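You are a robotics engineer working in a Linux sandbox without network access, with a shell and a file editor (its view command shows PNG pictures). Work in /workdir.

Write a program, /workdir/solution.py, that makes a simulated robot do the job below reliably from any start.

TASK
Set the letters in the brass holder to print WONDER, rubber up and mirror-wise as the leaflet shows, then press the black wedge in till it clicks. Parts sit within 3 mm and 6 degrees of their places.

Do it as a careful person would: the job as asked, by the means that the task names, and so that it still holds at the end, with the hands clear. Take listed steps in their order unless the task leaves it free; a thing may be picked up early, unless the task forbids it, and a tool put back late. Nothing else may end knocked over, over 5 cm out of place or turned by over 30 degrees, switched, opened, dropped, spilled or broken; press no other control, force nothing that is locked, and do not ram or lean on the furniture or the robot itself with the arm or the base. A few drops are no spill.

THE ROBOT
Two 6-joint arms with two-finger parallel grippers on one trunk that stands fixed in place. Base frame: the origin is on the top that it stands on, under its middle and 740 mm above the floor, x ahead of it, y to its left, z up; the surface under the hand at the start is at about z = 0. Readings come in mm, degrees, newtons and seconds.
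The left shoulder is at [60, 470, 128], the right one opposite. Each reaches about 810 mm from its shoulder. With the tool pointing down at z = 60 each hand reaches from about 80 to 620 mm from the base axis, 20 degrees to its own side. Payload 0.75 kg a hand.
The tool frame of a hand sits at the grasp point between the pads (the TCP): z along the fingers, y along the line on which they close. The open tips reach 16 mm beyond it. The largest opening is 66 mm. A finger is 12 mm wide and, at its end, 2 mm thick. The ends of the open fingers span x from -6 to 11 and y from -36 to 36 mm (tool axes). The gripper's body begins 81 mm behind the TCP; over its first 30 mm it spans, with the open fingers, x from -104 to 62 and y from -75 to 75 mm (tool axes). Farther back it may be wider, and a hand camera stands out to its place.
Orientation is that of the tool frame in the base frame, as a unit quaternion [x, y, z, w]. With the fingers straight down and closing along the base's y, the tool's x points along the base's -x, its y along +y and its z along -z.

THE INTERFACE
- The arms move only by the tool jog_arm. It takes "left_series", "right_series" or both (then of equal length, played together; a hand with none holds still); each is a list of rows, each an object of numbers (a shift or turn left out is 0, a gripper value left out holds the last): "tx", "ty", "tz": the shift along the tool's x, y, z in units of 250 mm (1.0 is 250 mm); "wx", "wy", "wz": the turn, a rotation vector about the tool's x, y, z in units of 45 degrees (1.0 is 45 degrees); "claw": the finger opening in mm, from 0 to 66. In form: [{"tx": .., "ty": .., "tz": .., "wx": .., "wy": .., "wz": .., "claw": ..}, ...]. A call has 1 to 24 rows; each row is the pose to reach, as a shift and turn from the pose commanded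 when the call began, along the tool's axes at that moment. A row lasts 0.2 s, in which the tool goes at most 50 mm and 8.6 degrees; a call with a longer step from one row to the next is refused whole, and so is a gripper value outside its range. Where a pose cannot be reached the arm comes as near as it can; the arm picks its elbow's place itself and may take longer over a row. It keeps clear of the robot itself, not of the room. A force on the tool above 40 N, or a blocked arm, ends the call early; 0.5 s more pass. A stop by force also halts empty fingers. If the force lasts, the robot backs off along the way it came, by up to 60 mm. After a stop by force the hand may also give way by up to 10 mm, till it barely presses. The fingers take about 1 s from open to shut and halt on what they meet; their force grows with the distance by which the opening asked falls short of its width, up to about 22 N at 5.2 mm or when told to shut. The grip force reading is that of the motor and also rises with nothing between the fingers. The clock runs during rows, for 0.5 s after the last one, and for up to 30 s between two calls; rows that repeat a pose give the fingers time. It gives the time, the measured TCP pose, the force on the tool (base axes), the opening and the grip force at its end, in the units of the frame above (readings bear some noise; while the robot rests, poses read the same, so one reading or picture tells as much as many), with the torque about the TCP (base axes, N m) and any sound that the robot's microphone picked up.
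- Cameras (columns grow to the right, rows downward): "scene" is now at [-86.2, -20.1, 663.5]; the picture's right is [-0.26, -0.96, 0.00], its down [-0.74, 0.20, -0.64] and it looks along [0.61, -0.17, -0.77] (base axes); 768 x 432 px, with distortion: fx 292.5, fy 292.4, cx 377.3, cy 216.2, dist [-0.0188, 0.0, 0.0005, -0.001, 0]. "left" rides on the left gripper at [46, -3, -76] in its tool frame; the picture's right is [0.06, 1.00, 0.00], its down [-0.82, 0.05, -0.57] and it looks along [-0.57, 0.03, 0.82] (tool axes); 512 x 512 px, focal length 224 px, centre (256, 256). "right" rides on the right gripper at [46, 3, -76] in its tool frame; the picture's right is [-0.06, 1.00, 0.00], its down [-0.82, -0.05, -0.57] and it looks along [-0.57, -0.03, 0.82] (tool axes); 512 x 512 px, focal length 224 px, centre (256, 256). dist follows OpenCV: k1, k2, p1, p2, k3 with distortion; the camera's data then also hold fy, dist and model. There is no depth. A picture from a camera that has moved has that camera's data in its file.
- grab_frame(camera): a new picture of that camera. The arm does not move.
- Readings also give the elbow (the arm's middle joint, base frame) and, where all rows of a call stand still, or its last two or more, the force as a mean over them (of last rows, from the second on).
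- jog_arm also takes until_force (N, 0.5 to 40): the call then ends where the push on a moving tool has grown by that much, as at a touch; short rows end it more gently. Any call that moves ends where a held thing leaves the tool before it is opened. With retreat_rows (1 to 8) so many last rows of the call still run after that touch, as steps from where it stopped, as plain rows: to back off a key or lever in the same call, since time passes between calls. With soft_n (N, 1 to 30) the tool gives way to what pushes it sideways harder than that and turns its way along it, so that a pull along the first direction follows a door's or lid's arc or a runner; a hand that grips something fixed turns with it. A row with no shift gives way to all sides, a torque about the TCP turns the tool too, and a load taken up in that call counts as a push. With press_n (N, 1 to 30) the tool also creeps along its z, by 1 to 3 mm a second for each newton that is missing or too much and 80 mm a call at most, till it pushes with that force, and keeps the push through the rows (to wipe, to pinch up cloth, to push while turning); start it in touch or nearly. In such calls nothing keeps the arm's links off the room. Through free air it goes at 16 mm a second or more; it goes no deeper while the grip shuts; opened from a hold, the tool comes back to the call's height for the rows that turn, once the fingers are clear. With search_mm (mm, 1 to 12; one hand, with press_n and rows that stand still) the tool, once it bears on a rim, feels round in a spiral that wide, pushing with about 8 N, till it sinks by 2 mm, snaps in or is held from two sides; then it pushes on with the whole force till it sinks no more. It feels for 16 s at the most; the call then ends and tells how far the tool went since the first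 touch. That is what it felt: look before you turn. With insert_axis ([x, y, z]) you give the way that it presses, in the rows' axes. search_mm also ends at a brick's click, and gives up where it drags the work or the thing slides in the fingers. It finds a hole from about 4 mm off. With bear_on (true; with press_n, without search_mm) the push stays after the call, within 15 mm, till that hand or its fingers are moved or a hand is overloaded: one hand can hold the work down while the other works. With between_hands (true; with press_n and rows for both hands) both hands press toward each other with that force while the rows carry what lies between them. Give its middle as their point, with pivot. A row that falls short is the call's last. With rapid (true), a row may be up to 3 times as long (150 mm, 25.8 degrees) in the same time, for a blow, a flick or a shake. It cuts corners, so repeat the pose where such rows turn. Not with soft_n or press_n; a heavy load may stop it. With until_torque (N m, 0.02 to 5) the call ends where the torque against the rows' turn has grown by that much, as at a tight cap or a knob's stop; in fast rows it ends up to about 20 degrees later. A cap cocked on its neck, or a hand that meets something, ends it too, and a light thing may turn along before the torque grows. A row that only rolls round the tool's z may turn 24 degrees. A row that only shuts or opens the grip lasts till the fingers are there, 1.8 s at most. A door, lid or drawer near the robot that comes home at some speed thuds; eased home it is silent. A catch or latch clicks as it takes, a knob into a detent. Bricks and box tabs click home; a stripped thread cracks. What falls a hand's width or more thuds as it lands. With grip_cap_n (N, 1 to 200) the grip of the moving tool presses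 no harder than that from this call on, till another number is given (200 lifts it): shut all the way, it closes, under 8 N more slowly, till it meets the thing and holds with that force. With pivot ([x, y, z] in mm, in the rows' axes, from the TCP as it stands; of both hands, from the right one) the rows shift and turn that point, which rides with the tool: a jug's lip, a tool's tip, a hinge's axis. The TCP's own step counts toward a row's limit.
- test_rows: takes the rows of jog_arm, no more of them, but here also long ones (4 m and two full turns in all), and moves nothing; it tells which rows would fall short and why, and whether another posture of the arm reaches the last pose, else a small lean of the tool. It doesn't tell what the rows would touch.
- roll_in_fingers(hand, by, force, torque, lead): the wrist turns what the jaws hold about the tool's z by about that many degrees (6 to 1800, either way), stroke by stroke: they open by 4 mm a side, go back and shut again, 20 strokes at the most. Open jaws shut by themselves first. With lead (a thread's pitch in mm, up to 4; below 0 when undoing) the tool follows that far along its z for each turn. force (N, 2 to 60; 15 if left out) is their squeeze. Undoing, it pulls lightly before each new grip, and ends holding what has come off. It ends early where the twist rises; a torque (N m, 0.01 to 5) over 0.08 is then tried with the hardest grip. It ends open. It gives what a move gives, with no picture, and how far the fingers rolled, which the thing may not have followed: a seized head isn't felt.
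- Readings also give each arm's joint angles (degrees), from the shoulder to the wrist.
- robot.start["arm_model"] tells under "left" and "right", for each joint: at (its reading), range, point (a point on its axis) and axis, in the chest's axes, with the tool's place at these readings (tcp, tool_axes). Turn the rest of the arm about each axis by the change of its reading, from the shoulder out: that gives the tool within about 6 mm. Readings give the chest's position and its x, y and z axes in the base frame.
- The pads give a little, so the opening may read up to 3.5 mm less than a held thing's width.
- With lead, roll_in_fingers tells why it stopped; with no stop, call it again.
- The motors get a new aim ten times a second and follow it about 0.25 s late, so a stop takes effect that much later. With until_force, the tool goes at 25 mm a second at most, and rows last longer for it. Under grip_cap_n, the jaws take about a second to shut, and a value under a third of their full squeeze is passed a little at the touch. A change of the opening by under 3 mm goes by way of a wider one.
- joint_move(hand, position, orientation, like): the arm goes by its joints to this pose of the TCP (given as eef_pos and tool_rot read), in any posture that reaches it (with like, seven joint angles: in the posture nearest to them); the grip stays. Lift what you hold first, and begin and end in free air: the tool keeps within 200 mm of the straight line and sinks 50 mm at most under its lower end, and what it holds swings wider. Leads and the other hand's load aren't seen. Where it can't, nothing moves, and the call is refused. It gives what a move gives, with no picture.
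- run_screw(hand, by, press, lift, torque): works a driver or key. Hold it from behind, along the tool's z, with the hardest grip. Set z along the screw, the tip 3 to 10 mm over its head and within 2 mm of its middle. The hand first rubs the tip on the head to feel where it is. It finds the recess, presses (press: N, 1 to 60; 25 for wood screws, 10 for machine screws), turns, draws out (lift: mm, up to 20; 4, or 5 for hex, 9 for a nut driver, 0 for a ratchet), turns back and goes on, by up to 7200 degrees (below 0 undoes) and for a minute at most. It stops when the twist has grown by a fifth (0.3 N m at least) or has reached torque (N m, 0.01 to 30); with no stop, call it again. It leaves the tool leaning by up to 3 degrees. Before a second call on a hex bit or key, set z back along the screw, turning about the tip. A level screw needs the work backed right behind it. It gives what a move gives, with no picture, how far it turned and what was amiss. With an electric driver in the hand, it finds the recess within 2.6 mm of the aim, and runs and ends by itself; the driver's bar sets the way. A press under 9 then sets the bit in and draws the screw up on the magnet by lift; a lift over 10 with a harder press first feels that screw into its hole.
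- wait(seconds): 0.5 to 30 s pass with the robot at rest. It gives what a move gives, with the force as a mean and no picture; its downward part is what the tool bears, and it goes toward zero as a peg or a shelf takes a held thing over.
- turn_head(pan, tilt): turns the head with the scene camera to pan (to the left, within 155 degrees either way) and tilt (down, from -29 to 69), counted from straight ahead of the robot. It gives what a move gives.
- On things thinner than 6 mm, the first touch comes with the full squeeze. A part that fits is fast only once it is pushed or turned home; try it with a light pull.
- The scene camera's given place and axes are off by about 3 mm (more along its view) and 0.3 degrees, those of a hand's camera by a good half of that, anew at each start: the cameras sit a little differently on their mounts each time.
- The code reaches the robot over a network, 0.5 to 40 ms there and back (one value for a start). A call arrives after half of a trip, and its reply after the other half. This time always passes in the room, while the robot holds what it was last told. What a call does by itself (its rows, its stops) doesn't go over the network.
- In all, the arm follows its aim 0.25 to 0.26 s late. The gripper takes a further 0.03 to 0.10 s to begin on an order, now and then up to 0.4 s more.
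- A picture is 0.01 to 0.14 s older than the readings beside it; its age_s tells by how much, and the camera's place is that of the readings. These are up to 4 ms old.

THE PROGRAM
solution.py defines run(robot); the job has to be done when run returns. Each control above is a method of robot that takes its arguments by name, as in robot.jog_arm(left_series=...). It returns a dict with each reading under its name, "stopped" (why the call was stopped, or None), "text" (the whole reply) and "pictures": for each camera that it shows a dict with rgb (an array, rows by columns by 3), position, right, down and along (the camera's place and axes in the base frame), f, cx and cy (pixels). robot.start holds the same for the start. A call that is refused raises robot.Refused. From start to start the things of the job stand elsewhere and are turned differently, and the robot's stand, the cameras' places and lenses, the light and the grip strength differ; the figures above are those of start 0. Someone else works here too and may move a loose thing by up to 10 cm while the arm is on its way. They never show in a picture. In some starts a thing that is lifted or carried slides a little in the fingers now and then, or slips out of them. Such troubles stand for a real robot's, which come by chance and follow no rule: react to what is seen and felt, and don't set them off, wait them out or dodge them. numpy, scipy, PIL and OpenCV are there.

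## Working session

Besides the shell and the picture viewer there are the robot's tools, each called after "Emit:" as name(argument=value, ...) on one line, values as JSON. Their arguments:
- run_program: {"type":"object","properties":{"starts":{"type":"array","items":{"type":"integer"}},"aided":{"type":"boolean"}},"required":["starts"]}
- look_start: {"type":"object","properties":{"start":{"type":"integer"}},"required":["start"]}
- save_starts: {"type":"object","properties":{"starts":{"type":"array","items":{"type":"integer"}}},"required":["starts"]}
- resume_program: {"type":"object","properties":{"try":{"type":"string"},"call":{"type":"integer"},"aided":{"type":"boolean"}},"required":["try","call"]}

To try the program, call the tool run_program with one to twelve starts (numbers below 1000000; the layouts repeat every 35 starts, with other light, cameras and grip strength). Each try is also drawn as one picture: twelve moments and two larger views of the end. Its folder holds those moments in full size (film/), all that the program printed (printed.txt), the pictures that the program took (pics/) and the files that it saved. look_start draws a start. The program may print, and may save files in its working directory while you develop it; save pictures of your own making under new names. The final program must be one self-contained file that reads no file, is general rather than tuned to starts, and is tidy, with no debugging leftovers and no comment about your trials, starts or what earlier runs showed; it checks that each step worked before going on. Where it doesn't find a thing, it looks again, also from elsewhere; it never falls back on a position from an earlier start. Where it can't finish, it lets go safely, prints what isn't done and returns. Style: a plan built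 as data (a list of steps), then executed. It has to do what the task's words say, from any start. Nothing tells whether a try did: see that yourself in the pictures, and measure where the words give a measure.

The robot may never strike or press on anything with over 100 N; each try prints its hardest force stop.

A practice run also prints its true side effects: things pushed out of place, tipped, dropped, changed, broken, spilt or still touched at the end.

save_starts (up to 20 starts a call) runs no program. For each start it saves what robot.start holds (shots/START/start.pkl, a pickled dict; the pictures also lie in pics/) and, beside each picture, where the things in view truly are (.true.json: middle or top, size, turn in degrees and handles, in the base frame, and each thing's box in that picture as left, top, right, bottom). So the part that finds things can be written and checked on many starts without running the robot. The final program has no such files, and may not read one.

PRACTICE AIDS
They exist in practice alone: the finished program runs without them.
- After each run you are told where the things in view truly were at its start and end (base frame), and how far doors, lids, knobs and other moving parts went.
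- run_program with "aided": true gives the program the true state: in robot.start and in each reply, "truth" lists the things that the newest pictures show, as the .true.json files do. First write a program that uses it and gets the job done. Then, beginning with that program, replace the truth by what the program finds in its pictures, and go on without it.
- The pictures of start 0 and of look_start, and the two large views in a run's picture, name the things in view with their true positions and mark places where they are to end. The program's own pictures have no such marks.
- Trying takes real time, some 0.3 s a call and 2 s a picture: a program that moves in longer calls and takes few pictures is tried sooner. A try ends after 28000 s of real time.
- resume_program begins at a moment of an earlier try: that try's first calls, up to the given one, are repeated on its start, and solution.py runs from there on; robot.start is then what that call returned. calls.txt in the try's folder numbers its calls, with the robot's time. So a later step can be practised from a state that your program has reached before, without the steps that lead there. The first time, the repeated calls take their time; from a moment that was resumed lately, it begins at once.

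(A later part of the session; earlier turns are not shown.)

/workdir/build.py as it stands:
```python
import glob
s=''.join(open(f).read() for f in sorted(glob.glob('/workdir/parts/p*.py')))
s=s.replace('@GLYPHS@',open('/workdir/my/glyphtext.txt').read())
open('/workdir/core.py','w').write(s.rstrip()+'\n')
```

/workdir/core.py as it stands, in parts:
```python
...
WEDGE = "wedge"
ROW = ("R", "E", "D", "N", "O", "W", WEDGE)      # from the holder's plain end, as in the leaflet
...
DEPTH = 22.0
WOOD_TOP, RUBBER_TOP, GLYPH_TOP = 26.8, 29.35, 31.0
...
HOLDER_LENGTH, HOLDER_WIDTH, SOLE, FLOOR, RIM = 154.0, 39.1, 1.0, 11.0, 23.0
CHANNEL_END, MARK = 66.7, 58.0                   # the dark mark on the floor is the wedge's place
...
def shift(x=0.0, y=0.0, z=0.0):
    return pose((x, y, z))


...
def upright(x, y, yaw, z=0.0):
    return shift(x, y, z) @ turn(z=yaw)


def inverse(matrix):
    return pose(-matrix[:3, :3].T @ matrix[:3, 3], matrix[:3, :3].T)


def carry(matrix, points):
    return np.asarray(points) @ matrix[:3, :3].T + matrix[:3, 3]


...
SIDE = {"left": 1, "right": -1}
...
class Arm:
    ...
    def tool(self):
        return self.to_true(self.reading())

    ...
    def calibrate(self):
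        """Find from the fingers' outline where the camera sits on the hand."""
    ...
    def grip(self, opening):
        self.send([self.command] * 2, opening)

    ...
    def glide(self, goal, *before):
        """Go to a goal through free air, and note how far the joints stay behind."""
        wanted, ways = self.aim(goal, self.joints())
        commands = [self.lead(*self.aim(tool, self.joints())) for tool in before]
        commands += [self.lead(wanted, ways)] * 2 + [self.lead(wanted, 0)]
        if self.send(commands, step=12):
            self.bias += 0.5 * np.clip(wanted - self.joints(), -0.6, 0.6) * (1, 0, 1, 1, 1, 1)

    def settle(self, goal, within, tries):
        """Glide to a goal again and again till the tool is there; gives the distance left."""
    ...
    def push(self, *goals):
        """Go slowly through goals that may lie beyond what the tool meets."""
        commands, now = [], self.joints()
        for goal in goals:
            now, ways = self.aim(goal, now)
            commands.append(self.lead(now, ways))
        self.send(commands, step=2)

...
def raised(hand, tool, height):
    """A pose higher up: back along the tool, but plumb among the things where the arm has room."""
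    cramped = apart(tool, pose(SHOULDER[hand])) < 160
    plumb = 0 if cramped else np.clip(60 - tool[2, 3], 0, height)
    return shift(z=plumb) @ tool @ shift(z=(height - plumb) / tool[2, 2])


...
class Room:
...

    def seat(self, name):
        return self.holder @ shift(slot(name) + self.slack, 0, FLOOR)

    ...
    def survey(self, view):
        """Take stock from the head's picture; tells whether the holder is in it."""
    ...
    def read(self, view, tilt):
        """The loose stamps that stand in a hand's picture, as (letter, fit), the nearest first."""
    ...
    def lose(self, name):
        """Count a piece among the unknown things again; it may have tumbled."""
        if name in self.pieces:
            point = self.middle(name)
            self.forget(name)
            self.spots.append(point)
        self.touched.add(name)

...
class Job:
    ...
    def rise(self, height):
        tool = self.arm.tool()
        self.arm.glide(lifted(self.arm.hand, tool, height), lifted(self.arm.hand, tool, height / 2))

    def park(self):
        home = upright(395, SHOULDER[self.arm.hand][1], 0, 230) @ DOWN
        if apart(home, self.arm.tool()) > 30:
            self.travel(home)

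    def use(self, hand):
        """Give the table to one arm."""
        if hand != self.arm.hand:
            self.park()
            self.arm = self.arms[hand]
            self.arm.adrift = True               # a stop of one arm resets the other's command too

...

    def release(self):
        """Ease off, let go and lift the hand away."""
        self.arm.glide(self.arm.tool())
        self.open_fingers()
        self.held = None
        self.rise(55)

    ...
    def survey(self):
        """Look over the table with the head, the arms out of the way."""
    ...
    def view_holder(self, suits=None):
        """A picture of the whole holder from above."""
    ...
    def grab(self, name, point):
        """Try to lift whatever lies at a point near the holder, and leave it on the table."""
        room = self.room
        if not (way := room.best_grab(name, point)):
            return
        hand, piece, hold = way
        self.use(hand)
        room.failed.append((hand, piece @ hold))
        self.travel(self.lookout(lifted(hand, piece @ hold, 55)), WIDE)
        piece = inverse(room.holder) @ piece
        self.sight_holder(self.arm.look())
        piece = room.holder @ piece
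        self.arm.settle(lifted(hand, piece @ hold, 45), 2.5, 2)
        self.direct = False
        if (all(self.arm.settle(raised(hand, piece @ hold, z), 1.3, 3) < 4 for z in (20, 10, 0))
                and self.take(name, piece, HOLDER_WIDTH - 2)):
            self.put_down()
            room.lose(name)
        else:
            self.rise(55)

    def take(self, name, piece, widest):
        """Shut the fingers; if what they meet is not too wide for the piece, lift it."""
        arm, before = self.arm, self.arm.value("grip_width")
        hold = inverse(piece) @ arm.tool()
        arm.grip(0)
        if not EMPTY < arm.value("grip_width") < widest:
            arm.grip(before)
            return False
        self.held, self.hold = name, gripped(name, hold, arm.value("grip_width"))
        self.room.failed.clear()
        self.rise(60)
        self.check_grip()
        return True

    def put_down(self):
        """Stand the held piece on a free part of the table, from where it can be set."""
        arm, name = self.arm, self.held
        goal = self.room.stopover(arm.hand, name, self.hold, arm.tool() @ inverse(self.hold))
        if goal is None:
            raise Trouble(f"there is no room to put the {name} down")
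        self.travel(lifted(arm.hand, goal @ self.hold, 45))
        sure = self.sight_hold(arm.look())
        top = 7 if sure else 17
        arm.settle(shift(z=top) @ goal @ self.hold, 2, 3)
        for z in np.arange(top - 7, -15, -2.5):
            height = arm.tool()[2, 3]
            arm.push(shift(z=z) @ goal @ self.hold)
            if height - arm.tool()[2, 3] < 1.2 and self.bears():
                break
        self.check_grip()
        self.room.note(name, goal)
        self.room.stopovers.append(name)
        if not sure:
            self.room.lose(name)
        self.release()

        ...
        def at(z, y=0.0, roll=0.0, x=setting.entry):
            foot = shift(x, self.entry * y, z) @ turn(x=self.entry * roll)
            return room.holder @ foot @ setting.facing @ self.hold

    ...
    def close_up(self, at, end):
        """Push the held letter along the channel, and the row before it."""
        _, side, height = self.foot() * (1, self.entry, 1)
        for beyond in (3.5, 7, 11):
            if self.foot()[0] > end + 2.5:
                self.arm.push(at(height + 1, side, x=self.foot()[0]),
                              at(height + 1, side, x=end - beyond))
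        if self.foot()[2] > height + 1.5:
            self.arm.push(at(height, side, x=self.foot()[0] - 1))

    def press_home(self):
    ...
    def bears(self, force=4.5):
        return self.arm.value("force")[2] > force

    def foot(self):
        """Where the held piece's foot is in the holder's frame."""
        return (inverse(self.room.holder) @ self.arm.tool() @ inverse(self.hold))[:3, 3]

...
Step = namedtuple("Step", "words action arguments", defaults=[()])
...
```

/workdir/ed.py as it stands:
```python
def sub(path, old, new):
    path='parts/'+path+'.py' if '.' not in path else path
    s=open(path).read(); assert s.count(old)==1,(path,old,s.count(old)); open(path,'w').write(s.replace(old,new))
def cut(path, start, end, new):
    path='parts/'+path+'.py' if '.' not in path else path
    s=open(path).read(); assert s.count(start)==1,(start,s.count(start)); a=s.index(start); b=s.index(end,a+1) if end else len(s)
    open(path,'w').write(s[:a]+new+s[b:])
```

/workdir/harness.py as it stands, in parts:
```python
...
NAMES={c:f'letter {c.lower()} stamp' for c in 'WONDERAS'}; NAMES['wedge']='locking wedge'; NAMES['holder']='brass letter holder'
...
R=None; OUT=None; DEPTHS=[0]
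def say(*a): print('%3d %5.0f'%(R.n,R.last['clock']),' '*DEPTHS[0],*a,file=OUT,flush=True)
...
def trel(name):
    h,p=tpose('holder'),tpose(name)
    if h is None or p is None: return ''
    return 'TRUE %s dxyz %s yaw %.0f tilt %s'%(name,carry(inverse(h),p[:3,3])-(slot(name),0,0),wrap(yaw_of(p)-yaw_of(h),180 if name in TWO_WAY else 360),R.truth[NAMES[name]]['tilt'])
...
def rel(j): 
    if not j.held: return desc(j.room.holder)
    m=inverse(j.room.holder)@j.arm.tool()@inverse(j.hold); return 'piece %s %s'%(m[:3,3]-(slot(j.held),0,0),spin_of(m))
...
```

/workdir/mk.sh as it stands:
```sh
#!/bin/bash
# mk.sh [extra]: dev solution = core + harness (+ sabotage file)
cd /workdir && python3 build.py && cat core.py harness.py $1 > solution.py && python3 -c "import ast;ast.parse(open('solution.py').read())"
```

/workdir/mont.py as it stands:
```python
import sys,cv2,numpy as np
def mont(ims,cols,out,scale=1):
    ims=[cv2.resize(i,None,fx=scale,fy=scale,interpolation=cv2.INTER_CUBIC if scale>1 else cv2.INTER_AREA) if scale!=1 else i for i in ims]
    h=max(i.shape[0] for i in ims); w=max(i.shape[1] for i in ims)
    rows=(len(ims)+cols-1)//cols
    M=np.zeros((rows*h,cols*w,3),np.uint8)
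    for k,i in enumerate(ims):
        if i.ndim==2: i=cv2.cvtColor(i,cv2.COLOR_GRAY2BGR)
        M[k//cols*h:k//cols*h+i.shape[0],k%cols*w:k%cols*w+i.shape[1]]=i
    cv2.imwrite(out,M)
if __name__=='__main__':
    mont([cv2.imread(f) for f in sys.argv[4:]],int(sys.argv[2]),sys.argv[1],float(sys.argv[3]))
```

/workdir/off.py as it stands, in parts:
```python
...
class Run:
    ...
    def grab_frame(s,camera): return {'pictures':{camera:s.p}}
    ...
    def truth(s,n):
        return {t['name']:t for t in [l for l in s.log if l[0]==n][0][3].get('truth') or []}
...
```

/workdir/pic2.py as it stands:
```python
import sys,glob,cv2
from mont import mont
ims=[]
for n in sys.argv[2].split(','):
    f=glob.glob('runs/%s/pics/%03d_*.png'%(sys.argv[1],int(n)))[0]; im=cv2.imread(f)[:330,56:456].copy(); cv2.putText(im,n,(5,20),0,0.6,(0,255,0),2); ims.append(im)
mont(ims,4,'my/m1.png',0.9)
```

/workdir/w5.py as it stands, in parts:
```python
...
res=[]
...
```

```bash
cd /workdir && cat > stat_rel.py <<'EOF'
import glob,re,numpy as np
rows=[]
for f in sorted(glob.glob('runs/0[45]*_start*/res.txt')):
    L=open(f).read().splitlines(); cur=None; pushes=[]
    for l in L:
        m=re.search(r'insert (\w+) cost',l)
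        if m: cur=m.group(1); pushes=[]
        m=re.search(r'push piece \[([^\]]*)\] \[([^\]]*)\] F \[([^\]]*)\]',l)
        if m and cur: pushes.append([np.array(g.split(),float) for g in m.groups()])
        if '!! insert' in l: cur=None
        if 'check_row ->' in l and cur and cur!='wedge' and pushes:
            rows.append((f,cur,pushes)); cur=None
print(len(rows))
z=np.array([p[-1][0][2] for _,_,p in rows]); print(np.percentile(z,[0,5,25,50,75,95,100]))
zmin=np.array([min(q[0][2] for q in p) for _,_,p in rows]); print(np.percentile(zmin,[0,5,25,50,75,95,100]))
fz=np.array([p[-1][2] for _,_,p in rows]); print(np.percentile(fz,[0,5,25,50,75,95,100],axis=0))
for f,c,p in rows[-6:]:
    print(f,c)
    for q in p: print('   ',*q)
EOF
python3 stat_rel.py
```

```text
154
[-1.5    9.3   10.6   11.3   12.1   13.535 16.2  ]
[-1.5    9.3   10.1   10.8   11.4   12.835 14.4  ]
[[-3.5   -9.9   -2.9  ]
 [-1.4   -6.    -1.835]
 [ 1.3   -1.6    0.2  ]
 [ 3.55   0.2    1.3  ]
 [ 6.     1.4    2.5  ]
 [ 8.94   3.435  4.735]
 [13.3    8.4   10.   ]]
runs/054_start248/res.txt R
    [ 6.5  3.2 21.6] [4.8 0.1 0.3] [-0.1 -0.4  3.8]
    [ 6.2  3.4 21.6] [ 5.4  0.9 -0.3] [ 0.5 -0.3  8.3]
    [ 6.5 -1.9 21.5] [4.9 0.7 0.1] [0.7 0.7 0.1]
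    [ 6.7 -0.7 18. ] [3.8 0.2 0.1] [ 2.2  0.2 -0.4]
    [ 8.  -1.2 10.4] [-0.   0.1  0.1] [ 2.5 -0.4 -0.5]
    [-0.2 -0.6 10.3] [-0.  -0.4 -0.2] [ 7.2 -1.6  3.6]
runs/054_start248/res.txt E
    [ 5.7  2.2 20.2] [ 4.8 -0.1  0.2] [ 1.2 -1.3  1.9]
    [ 6.6 -1.6 20.1] [ 4.7 -0.5 -0.2] [ 1.1 -0.4 -0.7]
    [ 7.6 -0.7 16.8] [ 3.8  0.3 -0.2] [-1.4  2.4  0.8]
    [ 8.3 -1.1  9.5] [-0.  -0.1  0.1] [ 2.7 -0.4 -0.6]
    [-0.6 -0.6  9.2] [-0.  -0.6 -0.1] [ 4.8 -1.8  1.6]
runs/054_start248/res.txt D
    [ 8.4  4.7 21.2] [ 5.3  0.1 -0.1] [-1.2 -0.3  7.2]
    [ 8.9  2.3 20.8] [ 4.7 -0.  -0.2] [0.3 1.6 1.7]
    [ 7.4 -1.6 20.9] [ 4.7 -0.  -0.2] [-0.6  0.5  0.5]
    [ 8.9 -0.7 16.8] [3.8 0.7 0.1] [-2.5  1.6  0.3]
    [ 9.2 -0.5  9.9] [-0.1 -0.3 -0.2] [ 4.2 -3.4  5.6]
    [0.8 0.  9.9] [-0.1 -0.5 -0.2] [ 6.9 -2.8  6. ]
runs/054_start248/res.txt N
    [ 6.2  3.8 21.2] [5.3 0.3 0.2] [ 0.3 -0.4  6.7]
    [ 5.9 -1.4 20.8] [ 4.8 -0.1  0.2] [-0.3  0.6 -0.4]
    [ 6.5 -0.4 17.9] [4.1 0.7 0.3] [-0.4  1.9  1.8]
    [ 6.9 -0.5 10.5] [0.5 0.2 0.4] [ 2.1 -1.1 -0.2]
    [ 0.1 -0.2 10.4] [ 0.2 -0.3 -0.2] [ 7.9 -2.3  1.5]
runs/054_start248/res.txt O
    [ 8.   3.5 21. ] [ 5.1 -0.3 -0.1] [ 2.5 -1.2  6. ]
    [ 7.2 -1.8 20.7] [ 4.5 -0.5 -0.1] [-0.6  0.3  0.7]
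    [ 8.5 -0.7 17. ] [ 3.8  0.2 -0.1] [-2.6  2.1  1.4]
    [ 8.6 -0.9  9.9] [-0.1 -0.3  0.1] [ 3.8 -2.1  3.9]
    [-1.  -0.6  9.8] [-0.2 -0.5 -0.2] [ 4.6 -1.3  2.2]
runs/054_start248/res.txt W
    [ 6.2  3.6 20.4] [5.3 0.4 0.3] [ 1.2 -1.8 11.4]
    [ 6.3 -0.9 20.5] [ 5.  -0.1 -0.1] [-0.2  0.6  0.3]
    [ 7.7 -0.8 16.1] [ 4.1  0.9 -0.1] [-0.5  1.5  1.4]
    [ 9.1 -1.   9.7] [ 0.2 -0.4  0.4] [ 4.6 -2.9  5.5]
    [-0.4 -0.5  9.4] [-0.1 -0.6 -0.4] [ 8.4 -1.7  8.1]
```

```bash
cd /workdir && grep -n "class Fingers" -A32 core.py; grep -n "def traces" -A32 core.py
```

```text
286:class Fingers:
287-    """The outline of both fingers in the tool's frame."""
288-    middle = np.zeros(3)
289-
290-    def __init__(self, opening):
291-        one = FINGER_OUTLINE + (0, opening / 2, 0)
292-        self.sides = one, one * (1, -1, 1)
293-
294-    def outline(self, _eye):
295-        return [(a, b, DARK) for line in (self.sides[0], self.sides[1][::-1])
296-                for a, b in zip(line, line[1:])]
297-
298-
299-class Stamp(Shape):
300-    """A wooden block with rubber on top; from under its foot, only the wood shows."""
301-
302-    def __init__(self, width):
303-        foot, seam, top = ((width, DEPTH, z) for z in (0, WOOD_TOP, RUBBER_TOP))
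304-        self.block = Solid(YELLOW, [foot, seam])
305-        super().__init__(Solid(YELLOW, [foot, seam], top=False, seam=WOOD_TOP),
306-                         Solid(RED, [seam, top], bottom=False))
307-
308-    def outline(self, eye):
309-        return (self.block if eye[2] < -0.85 * np.linalg.norm(eye) else super()).outline(eye)
310-
311-
312-SHAPES = {letter: Stamp(WIDTH[letter]) for letter in GLYPHS}
313-TOPS = {letter: Shape(shape.solids[-1]) for letter, shape in SHAPES.items()}
314-WEDGE_RINGS = [(WEDGE_FOOT, DEPTH, 0), (WIDTH[WEDGE], DEPTH, WEDGE_TAPER),
315-               (WIDTH[WEDGE], DEPTH, WEDGE_TOP)]
316-SHAPES[WEDGE] = Shape(Solid(DARK, WEDGE_RINGS))
317-TOPS[WEDGE] = Shape(Solid(GREY, WEDGE_RINGS, seam=WEDGE_TAPER))      # for before other dark things
318-WEDGE_CORE = 0.7 * SHAPES[WEDGE].corners + 0.3 * SHAPES[WEDGE].middle
1084:    def traces(self, view, name):
1085-        """For each point near the holder, how much of a stray piece a picture shows there."""
1086-        row, tops, known = np.zeros_like(view.blind), np.zeros_like(view.blind), view.cluttered()
1087-        for letter in self.row:
1088-            view.cover(row, carry(self.seat(letter), SHAPES[letter].corners))
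1089-            view.cover(tops, carry(self.seat(letter), TOPS[letter].corners), 0)
1090-        for other, place in self.pieces.items():
1091-            view.cover(known, carry(place, SHAPES[other].corners))
1092-        scale = view.focal[0] / np.linalg.norm((view.camera - self.holder)[:3, 3])
1093-        stroke = np.ones((1 + 2 * int(3 * scale),) * 2)
1094-        if name == WEDGE:
1095-            black = (view.grey < BLACK + 15) & (view.warmth < 0.15)
1096-            odd = cv2.morphologyEx(np.uint8(black), cv2.MORPH_OPEN, stroke)
1097-        else:
1098-            warm = (view.warmth > 0.3) & (view.redness > 0.05) & (view.yellowness < BRASS)
1099-            wood = cv2.morphologyEx(np.uint8(warm & (view.redness < 0.2)), cv2.MORPH_OPEN, stroke)
1100-            odd = cv2.morphologyEx(np.uint8(warm), cv2.MORPH_CLOSE, stroke)
1101-            odd = odd * np.where(row > tops * wood, 0.3, 1)
1102-        odd = cv2.GaussianBlur(np.float32(odd * (known == 0)), (0, 0), 6 * scale)
1103-        (x, y, z), end = NEAR_HOLDER.T, row_end(len(self.row)) + self.slack
1104-        in_row = (self.slack - CHANNEL_END < x) & (x < end) & (abs(y) < DEPTH / 2 + 2)
1105-        possible = np.where(z > FLOOR + GLYPH_TOP, x < end + 6, ~in_row)
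1106-        return possible * view.sample(odd, carry(self.holder, NEAR_HOLDER))
1107-
1108-    def note(self, name, place):
1109-        point = carry(place, SHAPES[name].middle)
1110-        rotation = turn(*righting(place)) @ pose(rotation=place[:3, :3])
1111-        self.pieces[name] = SHAPES[name].resting(rotation, *point[:2])
1112-
1113-    def spots_beyond(self, point, distance):
1114-        return [spot for spot in self.spots if np.hypot(*(spot - point)[:2]) > distance]
1115-
1116-    def strangers(self):
```

```bash
cd /workdir && python3 pic2.py 056_start312 56,60,63,$(ls runs/056_start312/pics | grep right.png | sed -n '15,23p' | cut -c1-3 | tr '\n' ',' | sed 's/,$//')
```

```text
(no output)
```

View /workdir/my/m1.png

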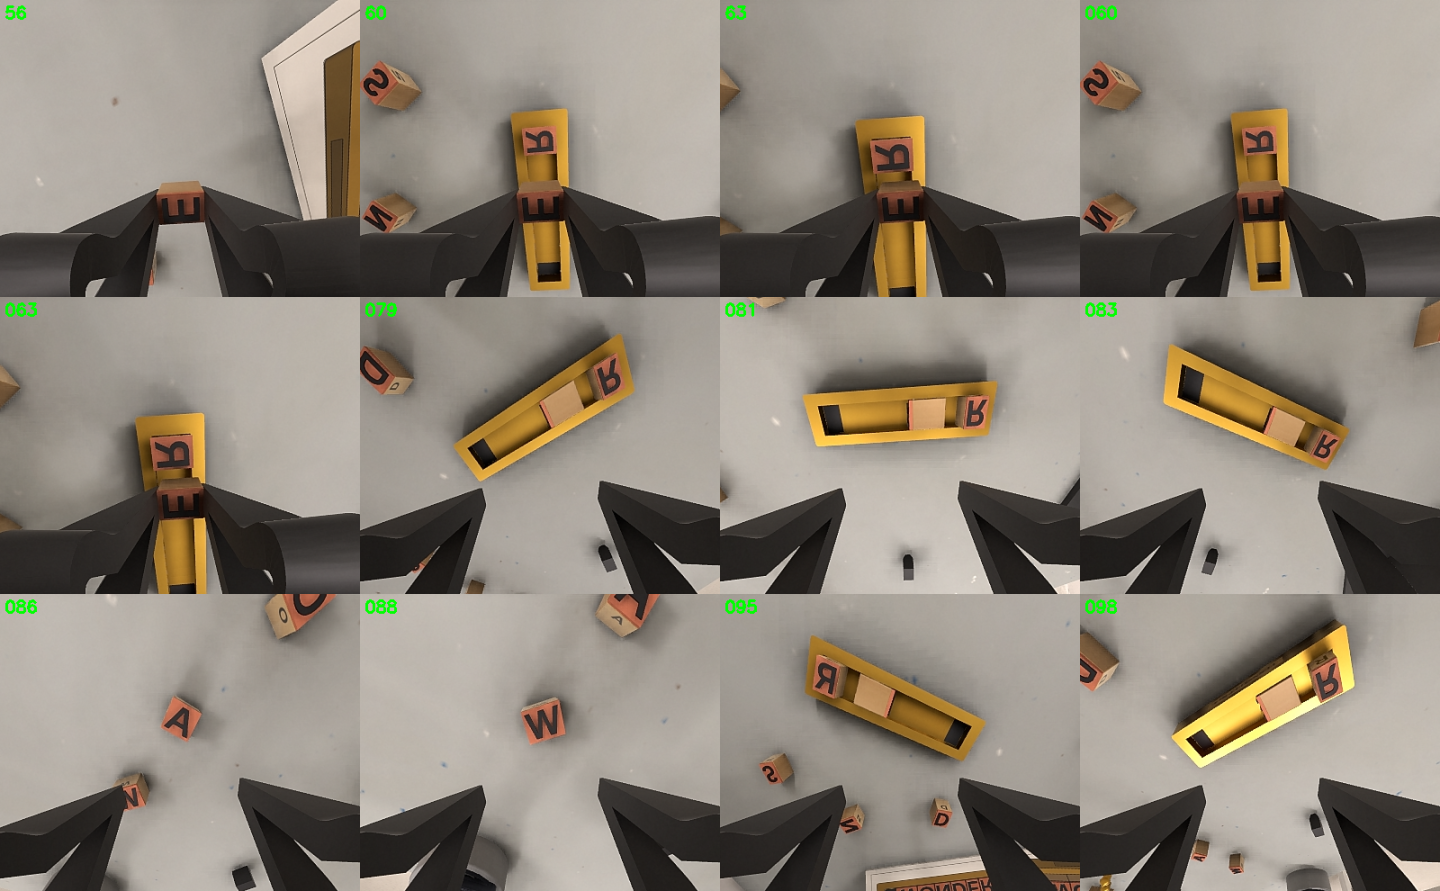

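```bash
cd /workdir && cp -r parts my/parts_ctx15a && python3 - <<'EOF'
from ed import *
sub('p5','''    def release(self):
''','''    def touch_down(self, tool, heights):
        """Lower the hand through these heights over a pose, till it bears on something."""
        for z in heights:
            before = self.arm.tool()[2, 3]
            self.arm.push(shift(z=z) @ tool)
            if before - self.arm.tool()[2, 3] < 1.2 and self.bears():
                break

    def release(self):
''')
sub('p5','''        for z in np.arange(top - 7, -15, -2.5):
            height = arm.tool()[2, 3]
            arm.push(shift(z=z) @ goal @ self.hold)
            if height - arm.tool()[2, 3] < 1.2 and self.bears():
                break
''','''        self.touch_down(goal @ self.hold, np.arange(top - 7, -15, -2.5))
''')
sub('p5','''        """Push the held letter along the channel, and the row before it."""''','''        """Push the held letter along the channel, and the row before it; then stand it there."""''')
sub('p5','''        if self.foot()[2] > height + 1.5:
            self.arm.push(at(height, side, x=self.foot()[0] - 1))
''','''        self.touch_down(at(height, side, x=self.foot()[0] + 0.5), (-0.5, -2.5, -4.5))
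''')
cut('p5','''        if (all(self.arm.settle(raised(hand, piece @ hold, z), 1.3, 3) < 4''','''    def take(self''','''        if all(self.arm.settle(raised(hand, piece @ hold, z), 1.3, 3) < 4 for z in (20, 10, 0)):
            if not self.take(name, piece, HOLDER_WIDTH - 2) and room.in_channel(point):
                self.arm.grip(DEPTH + 9)         # what lies flat in there barely tops the rim
                self.touch_down(piece @ hold, np.arange(-2, -11, -1.5))
                self.arm.glide(self.arm.tool())
                self.take(name, shift(z=-6) @ piece, DEPTH + 4)
        if self.held:
            self.put_down()
            room.lose(name)
        else:
            self.rise(55)

''')
sub('p4','''    def seat(self, name):
''','''    def in_channel(self, point):
        x, y, z = abs(carry(inverse(self.holder), point))
        return x < CHANNEL_END and y < DEPTH / 2 and z < FLOOR + GLYPH_TOP

    def seat(self, name):
''')
EOF
cat > sab_rel.py <<'EOF'

def watch_release(R):
    rl=Job.release
    def release(j):
        n=j.held
        if n in j.room.row and n!=WEDGE and R.truth:
            j.arm.glide(j.arm.tool())
            R.grab_frame(camera=j.arm.hand); t=R.truth[NAMES[n]]; i=ROW.index(n); p=R.truth[NAMES[ROW[i-1]]] if i else None
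            say('RELEASE',n,'foot',t['foot_top_z'][0],'tilt',t['tilt'],'prev tilt',p and p['tilt'],rel(j),trel(n))
        rl(j)
    Job.release=release
def sabotage(R): watch_release(R)
EOF
cat > sab_resume.py <<'EOF'

def sabotage(R):
    global PLAN
    R.start=dict(R.start); R.start['pictures']={h:R.r.grab_frame(camera=h)['pictures'][h] for h in SIDE}
    def stock(j):
        j.room.row=['R']; j.room.slack=0; j.room.holder=upright(301,-274,59); j.checked=list(j.room.row); j.room.touched|=set('RE')
        j.arm=j.arms['right']
        for hand in ('right','left'):
            j.use(hand); j.park(); j.arm.grip(66); j.arm.calibrate()
        j.survey(); j.view_holder()
    PLAN=[Step('stock',stock)]+PLAN[2:3]
EOF
./mk.sh sab_resume.py; cat dl.sh
```

```text
#!/bin/bash
# dl.sh run.start : short log of drops
d=$(ls -d runs/$(printf %03d ${1%.*})_start${1#*.}); echo "== $d"
grep "DROP\|grab\|search_holder ->\|view_wedge\|!!\|STOP\|pick ->\|take -> .* False\|HEARD\|UNSURE" $d/res.txt | cut -c1-${2:-170}
```

Emit:
resume_program(try="056_start312", call=63, aided=true)

```text
start 312: the program ran to its end; ended at 271 s after 119 calls; force stops 0; side effects: none; picture: runs/060_start312/film.png
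truly, at the start (base frame, mm): brass letter holder middle [301.0, -274.0, 12.0], turned 59.0 degrees; letter r stamp middle [289.0, -397.0, 16.0], turned 57.0 degrees; letter e stamp middle [423.0, 10.0, 16.0], turned -110.0 degrees; letter d stamp middle [420.0, -241.0, 16.0], turned -111.0 degrees; letter n stamp middle [413.0, -351.0, 16.0], turned -166.0 degrees; letter o stamp middle [357.0, -54.0, 16.0], turned -113.0 degrees; letter w stamp middle [190.0, -6.0, 16.0], turned -47.0 degrees; locking wedge middle [140.0, -178.0, 14.0], turned 58.0 degrees; shrine column middle [423.0, 395.0, 69.0], turned -90.0 degrees; shrine column middle [423.0, 335.0, 69.0], turned -90.0 degrees; letter s stamp middle [338.0, -410.0, 16.0], turned -90.0 degrees; shrine plinth middle [318.0, 545.0, 10.0], turned -90.0 degrees; column stand middle [423.0, 365.0, 10.0], turned -90.0 degrees; leaflet middle [626.0, 545.0, 133.0], turned -90.0 degrees; shrine roof middle [298.0, 320.0, 22.0], turned -90.0 degrees; brass finial middle [413.0, 270.0, 15.0], turned -90.0 degrees
truly, at the end (base frame, mm): brass letter holder middle [302.0, -274.0, 12.0], turned 60.0 degrees; letter r stamp middle [272.0, -324.0, 27.0], turned 60.0 degrees; letter e stamp middle [281.0, -310.0, 27.0], turned 60.0 degrees; letter d stamp middle [420.0, -241.0, 16.0], turned -111.0 degrees; letter n stamp middle [413.0, -351.0, 16.0], turned -166.0 degrees; letter o stamp middle [357.0, -54.0, 16.0], turned -113.0 degrees; letter w stamp middle [190.0, -6.0, 16.0], turned -47.0 degrees; locking wedge middle [140.0, -178.0, 14.0], turned 58.0 degrees; letter s stamp middle [338.0, -410.0, 16.0], turned -90.0 degrees; shrine column middle [423.0, 395.0, 69.0], turned -90.0 degrees; shrine column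 middle [423.0, 335.0, 69.0], turned -90.0 degrees; shrine plinth middle [318.0, 545.0, 10.0], turned -90.0 degrees; column stand middle [423.0, 365.0, 10.0], turned -90.0 degrees; leaflet middle [626.0, 545.0, 133.0], turned -90.0 degrees; letter a stamp middle [268.0, -20.0, 16.0], turned -90.0 degrees; shrine roof middle [298.0, 320.0, 22.0], turned -90.0 degrees
WONDER is set and the wedge has clicked.
calls 117 clock 270.9 cpu 8
```

```bash
cd /workdir && cut -c1-200 runs/060_start312/res.txt | head -120
```

```text
  8   100  survey ->  strangers [(412, -346), (420, -236), (338, -404), (357, -50), (269, -17), (191, -3), (140, -174)] H [ 301. -274.    0.] [ 0.  0. 59.]
 12   107    fit sight_holder 0.72 n73 a0 [ 0.3 -1.1  1.3] [ 1.6 -1.  -1.4]
 12   107    fit sight_holder 0.76 n75 a2 [ 0.6 -1.6  1.6] [ 1.6 -0.6 -1.3]
 12   107    fit sight_holder 0.71 n70 a1 [ 1.1 -1.  -0.9] [ 0.1 -0.9 -1.4]
 12   107    fit sight_holder 0.76 n75 a2 [-4.4 -1.6  1.6] [ 1.6 -0.6 -1.3]
 12   107    fit sight_holder 0.68 n67 a0 [ 0.4 -0.8 -1. ] [ 0.1 -1.  -1.4]
 12   107    fit sight_holder 0.71 n70 a4 [-0.2 -1.8 -0.6] [-0.1 -0.5 -1.3]
 12   107    fit sight_holder 0.69 n69 a6 [-2.5 -0.6 -1.2] [ 0.  -0.9 -1.4]
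 12   107    fit sight_holder 0.69 n70 a6 [ 6.3 -2.1  3.5] [ 2.8 -0.4 -1.3]
 12   107    fit sight_holder 0.69 n69 a6 [ 2.5 -0.6 -1.1] [ 0.1 -0.9 -1.4]
 12   107    fit sight_holder 0.64 n69 a6 [ 0.3 -1.2 -0.3] [ 2.5 -0.3 -1.2]
 12   107  sight_holder -> [ 292.9 -271.7   -1.1] [-0.   0.  57.7] 
 12   107  pick E
 14   109   study -> D(417,-241,-111) N(407,-352,12) strangers [(338, -404), (357, -50), (269, -17), (191, -3)] off [-0.1  0.   0.  -2.   0.   0. ]
 16   112   study -> D(417,-241,-111) N(407,-352,12) O(354,-56,65) A(265,-20,-91) strangers [(338, -404), (184, -5)] off [-0.1 -0.  -0.  -2.8 -0.   0.1]
 18   114   study -> D(417,-241,-111) N(407,-352,12) O(354,-56,65) A(265,-20,-91) W(188,-8,-47) strangers [(338, -404)] off [-0.1 -0.1 -0.1 -3.  -0.1  0. ]
 20   119   study -> D(417,-241,-111) O(354,-56,65) A(265,-20,-91) W(188,-8,-47) S(336,-408,89) N(414,-348,12) strangers [] off [-0.1 -0.1 -0.1 -3.  -0.1 -0. ]
 24   126   survey -> D(417,-241,-111) O(354,-56,65) A(265,-20,-91) W(188,-8,-47) S(336,-408,89) N(414,-348,12) strangers [(140, -174)] H [ 292.9 -271.7   -1.1] [-0.   0.  57.7]
 24   126   search_holder E
 26   129    sight_holder -> [ 300.6 -271.6    0.2] [-0.  -0.  58.7] 
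 28   134      fit sight_holder 0.60 n71 a1 [-2.1 -1.5  4.2] [-0.1  1.1  0.5]
 28   134      fit sight_holder 0.58 n69 a1 [-0.8 -1.5  4.3] [-0.   1.1  0.5]
 28   134      fit sight_holder 0.66 n68 a2 [-0.  -1.3  3.9] [-0.1  1.   0.4]
 28   134      fit sight_holder 0.58 n69 a1 [ 4.2 -1.5  4.3] [-0.   1.1  0.5]
 28   134      fit sight_holder 0.65 n64 a4 [ 5.  -1.3  3.7] [-0.   0.8  0.4]
 28   134      fit sight_holder 0.58 n71 a6 [-4.8 -1.6  4.5] [-0.   1.3  0.6]
 28   134      fit sight_holder 0.64 n63 a5 [ 1.9 -1.3  3.8] [-0.   0.6  0.2]
 28   134      fit sight_holder 0.58 n71 a6 [ 0.2 -1.7  4.5] [-0.   1.3  0.6]
 28   134      fit sight_holder 0.63 n61 a5 [-1.1 -1.3  3.7] [-0.   0.6  0.3]
 28   134    sight_holder -> [ 302.9 -270.3    4.4] [-0.   0.  60.4] 
 28   134    grab E at [-22.3  -1.   30. ] TRUE in holder [-21.1   0.2  19. ] tilt 90
 31   143     sight_holder -> [ 300.9 -273.6    0.7] [-0.  -0.  60.1] 
 37   152     take -> E False w 55.8
 39   155       push [-25.2  -1.   41.2] F [ 1.3 -0.7 -0.8] w 30.8
 40   156       push [-25.1  -0.8  39.6] F [-2.   0.9  1.1] w 30.8
 41   157       push [-25.   -0.8  39.5] F [ 0.6 -0.6  4.5] w 30.8
 42   158       push [-25.2  -1.   39.4] F [-3.5  0.7 12.1] w 31.0
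 45   162     take -> E True w 20.8
 45   162     put_down E
 47   164        HOLD UNSURE {}
 49   168        push piece [171.2  86.4   8.7] [ 0.2  0.1 29.9] F [ 0.3 -0.7  0.6] w 20.8
 50   169        push piece [171.3  86.1   7.9] [ 0.1 -0.1 30. ] F [ 1.3  0.3 -0. ] w 20.8
 51   170        push piece [171.6  85.8   5. ] [-0.2 -0.6 30. ] F [0.7 1.1 0.9] w 20.8
 52   171        push piece [172.   86.9   2.9] [ 0.  -0.9 30.1] F [ 2.2 -0.8  0.5] w 20.8
 53   172        push piece [171.1  85.9  -0.9] [ 0.2  0.  30.1] F [-3.4 -0.5  0. ] w 20.8
 54   173        push piece [171.6  85.3  -1.4] [-0.1 -0.1 30.1] F [2.  0.5 0.2] w 20.8
 55   174        push piece [171.8  86.6  -4.7] [-0.  -0.6 30.1] F [ 2.7  0.5 -0.1] w 20.8
 56   175        push piece [172.4  85.8  -5.5] [-0.2 -0.9 29.8] F [0.5 0.5 4.3] w 20.8
 57   176        push piece [173.3  86.1  -5.6] [-0.1 -0.6 30.1] F [-5.5 -0.2  7.4] w 20.8
 60   181     put_down -> O(354,-56,65) A(265,-20,-91) W(188,-8,-47) N(411,-350,13) S(336,-409,88) D(422,-234,-109) strangers [(140, -174), (290, -120)]
 60   181   search_holder -> TRUE in holder [129.2  86.2  64. ] tilt 90
 63   186   survey -> O(354,-56,65) A(265,-20,-91) W(188,-8,-47) N(411,-350,13) S(336,-409,88) D(422,-234,-109) strangers [(288, -112), (140, -174)] H [ 300.9 -273.6    0.7] [-0.  -0.  60.1]
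 65   190   study -> A(265,-20,-91) N(411,-350,13) S(336,-409,88) D(422,-234,-109) O(356,-52,67) W(186,-5,-45) strangers [(140, -174), (292, -118)] off [-0.1 -0.3 -0.3 -2.9  0.3 -1.4]
 65   190     fit make_out 1.00 n38 a38 [-1.7  1.5 -0.9] [ 5.9 -0.1  0.1]
 65   190     fit make_out 1.00 n38 a38 [-1.7 -1.5 -0.9] [-6.1 -0.1  0.1]
 65   190     fit make_out 0.72 n21 a9 [-0.4 -4.5  0.6] [-0.   0.1  0. ]
 65   190     fit make_out 0.70 n21 a8 [ 0.2 -4.6  0.5] [-0.  0. -0.]
 65   190     fit make_out 0.72 n21 a9 [ 2.6 -4.5  0.2] [ -0.  -11.7  -0. ]
 65   190     fit make_out 0.70 n21 a8 [ 3.1 -4.6  0. ] [ -0.  -11.9  -0. ]
 65   190     fit make_out 0.70 n21 a8 [-2.7 -4.6  0.2] [-0.  11.9 -0. ]
 65   190     fit make_out 0.82 n32 a32 [-1.6  1.5 -0.4] [ 5.9  0.  -0.1]
 65   190     fit make_out 0.82 n32 a32 [-1.6 -1.6 -0.4] [-6.1  0.  -0.1]
 65   190     fit make_out 1.00 n38 a38 [-1.7 -2.9 -0.3] [-18.   -0.    0.1]
 67   193   study -> A(265,-20,-91) N(411,-350,13) S(336,-409,88) D(422,-234,-109) O(356,-52,67) W(186,-5,-45) wedge(137,-178,58) strangers [(292, -118)] off [-0.1 -0.3 -0.3 -2.9  0.3 -1.4]
 69   196   study -> A(266,-19,-90) N(411,-350,13) S(336,-409,88) D(422,-234,-109) O(356,-52,67) W(186,-5,-45) wedge(136,-178,57) E(292,-132,154,L90) strangers [] off [-0.  -0.5 -0.5 -3.1  0.5 -0.4]
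 69   196     fit make_out 0.82 n18 a18 [ 1.2  1.  -0.3] [ 1.3  0.3 -0. ]
 69   196   sight_piece -> [ 290.7 -134.     6.1] [-68.4  69.8  68.4] true [ 293. -117.    0.] [ 0.  0. 89.]
 71   198     fit make_out 1.00 n39 a39 [-0.9  0.9  0.4] [-0.2  0.1  0. ]
 71   198   sight_piece -> [ 289.8 -133.5    7. ] [-68.5  69.8  68.5] true [ 293. -117.    0.] [ 0.  0. 89.]
 75   204   take -> E True w 20.8
 76   204  pick -> E right w 20.8 direct 0 hold [-10.    0.1  24.3] pitch -56
 76   204  put_down E
 79   211     SLID [ 1.1  0.1 -2.3] [0.6 3.4 0.2] {}
 81   215     push piece [172.2  87.5   0.2] [  3.9   3.3 -90.8] F [-0.1 -0.3  1.3] w 20.8
 82   216     push piece [170.9  87.3  -2.7] [  4.3   3.1 -91. ] F [ 2.2  1.4 -0.4] w 20.8
 83   217     push piece [171.2  87.4  -3.6] [  4.6   3.1 -91. ] F [0.7 1.4 0.1] w 20.8
 84   218     push piece [171.5  87.3  -4.1] [  4.    3.1 -90.9] F [-4.9 -1.1  7.1] w 20.8
 87   222  put_down -> A(266,-19,-90) N(411,-350,13) S(336,-409,88) D(422,-234,-109) O(356,-52,67) W(186,-5,-45) wedge(136,-178,57) E(290,-120,-30) strangers []
 87   222  pick E
 90   230   study -> A(266,-19,-90) N(411,-350,13) S(336,-409,88) D(422,-234,-109) W(186,-5,-45) wedge(136,-178,57) E(288,-110,-30) O(356,-53,66) strangers [] off [-0.  -0.5 -0.5 -3.   0.4 -0.2]
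 90   230     fit make_out 0.96 n23 a15 [ 0.1 -0.  -0.4] [-0.  -0.4 -0. ]
 90   230   sight_piece -> [ 288.1 -110.1   -0.4] [ -0.    0.  -30.7] true [ 290. -110.    0.] [  0.   0. -30.]
 92   232     fit make_out 0.97 n31 a23 [ 0.3 -0.2  0.2] [ 0.1 -0.4  0.3]
 92   232   sight_piece -> [ 288.  -110.3   -0.2] [ -0.   -0.  -30.5] true [ 290. -110.    0.] [  0.   0. -30.]
 96   238   take -> E True w 20.8
 97   238  pick -> E right w 20.8 direct 1 hold [-2.6 -0.  32.6] pitch -0
 97   238  insert E cost 0.0 slack 0 entry 7
100   247   sight_holder -> piece [-43.8  -2.5  59.9] [-0.1 -0.6  1.1] TRUE E dxyz [-41.4  -3.7  62. ] yaw 1 tilt 1
103   251   sight_holder -> piece [ 7.3  3.1 29.4] [ 4.8 -0.  -0. ] TRUE E dxyz [10.3  0.7 30. ] yaw 0 tilt 5
105   254     push piece [ 7.3  3.6 20.5] [ 5.  -0.1  0.2] F [ 0.4 -0.3  1. ] w 20.8
106   255     push piece [ 6.   0.3 20. ] [ 4.6 -0.   0.4] F [-1.6  2.2  0.6] w 20.8
107   257     push piece [ 8.4  0.9 17.2] [ 3.7 -0.6  0.4] F [ 1.1 -0.   1.4] w 20.8
108   258     push piece [ 7.4  0.9 11. ] [ 0.  -0.   0.1] F [ 1.7 -0.3 -0.4] w 20.8
109   261     push piece [-2.8  1.3 11.7] [ 0.1  0.1 -0.1] F [ 2.5 -0.8 -1. ] w 20.8
110   262     push piece [-2.5  1.  10.3] [-0.1 -0.2 -0.1] F [ 1.4 -0.6  0.3] w 20.8
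111   262     push piece [-2.2  1.1  9.3] [-0.1 -0.6  0.2] F [ 1.4 -0.4  0.7] w 20.8
112   264     push piece [-1.8  1.   8.8] [ 0. -0.  0.] F [-5.7  2.4  8.9] w 20.8
117   271  sight_holder -> [ 301.9 -271.2   -0. ] [-0. -0. 59.] 
117   271  check_row -> slack 1.5 TRUE E dxyz [ 1.4  0.2 11. ] yaw 0 tilt 0
```

```bash
cd /workdir && ./mk.sh sab_rel.py
```

```text
(no output)
```

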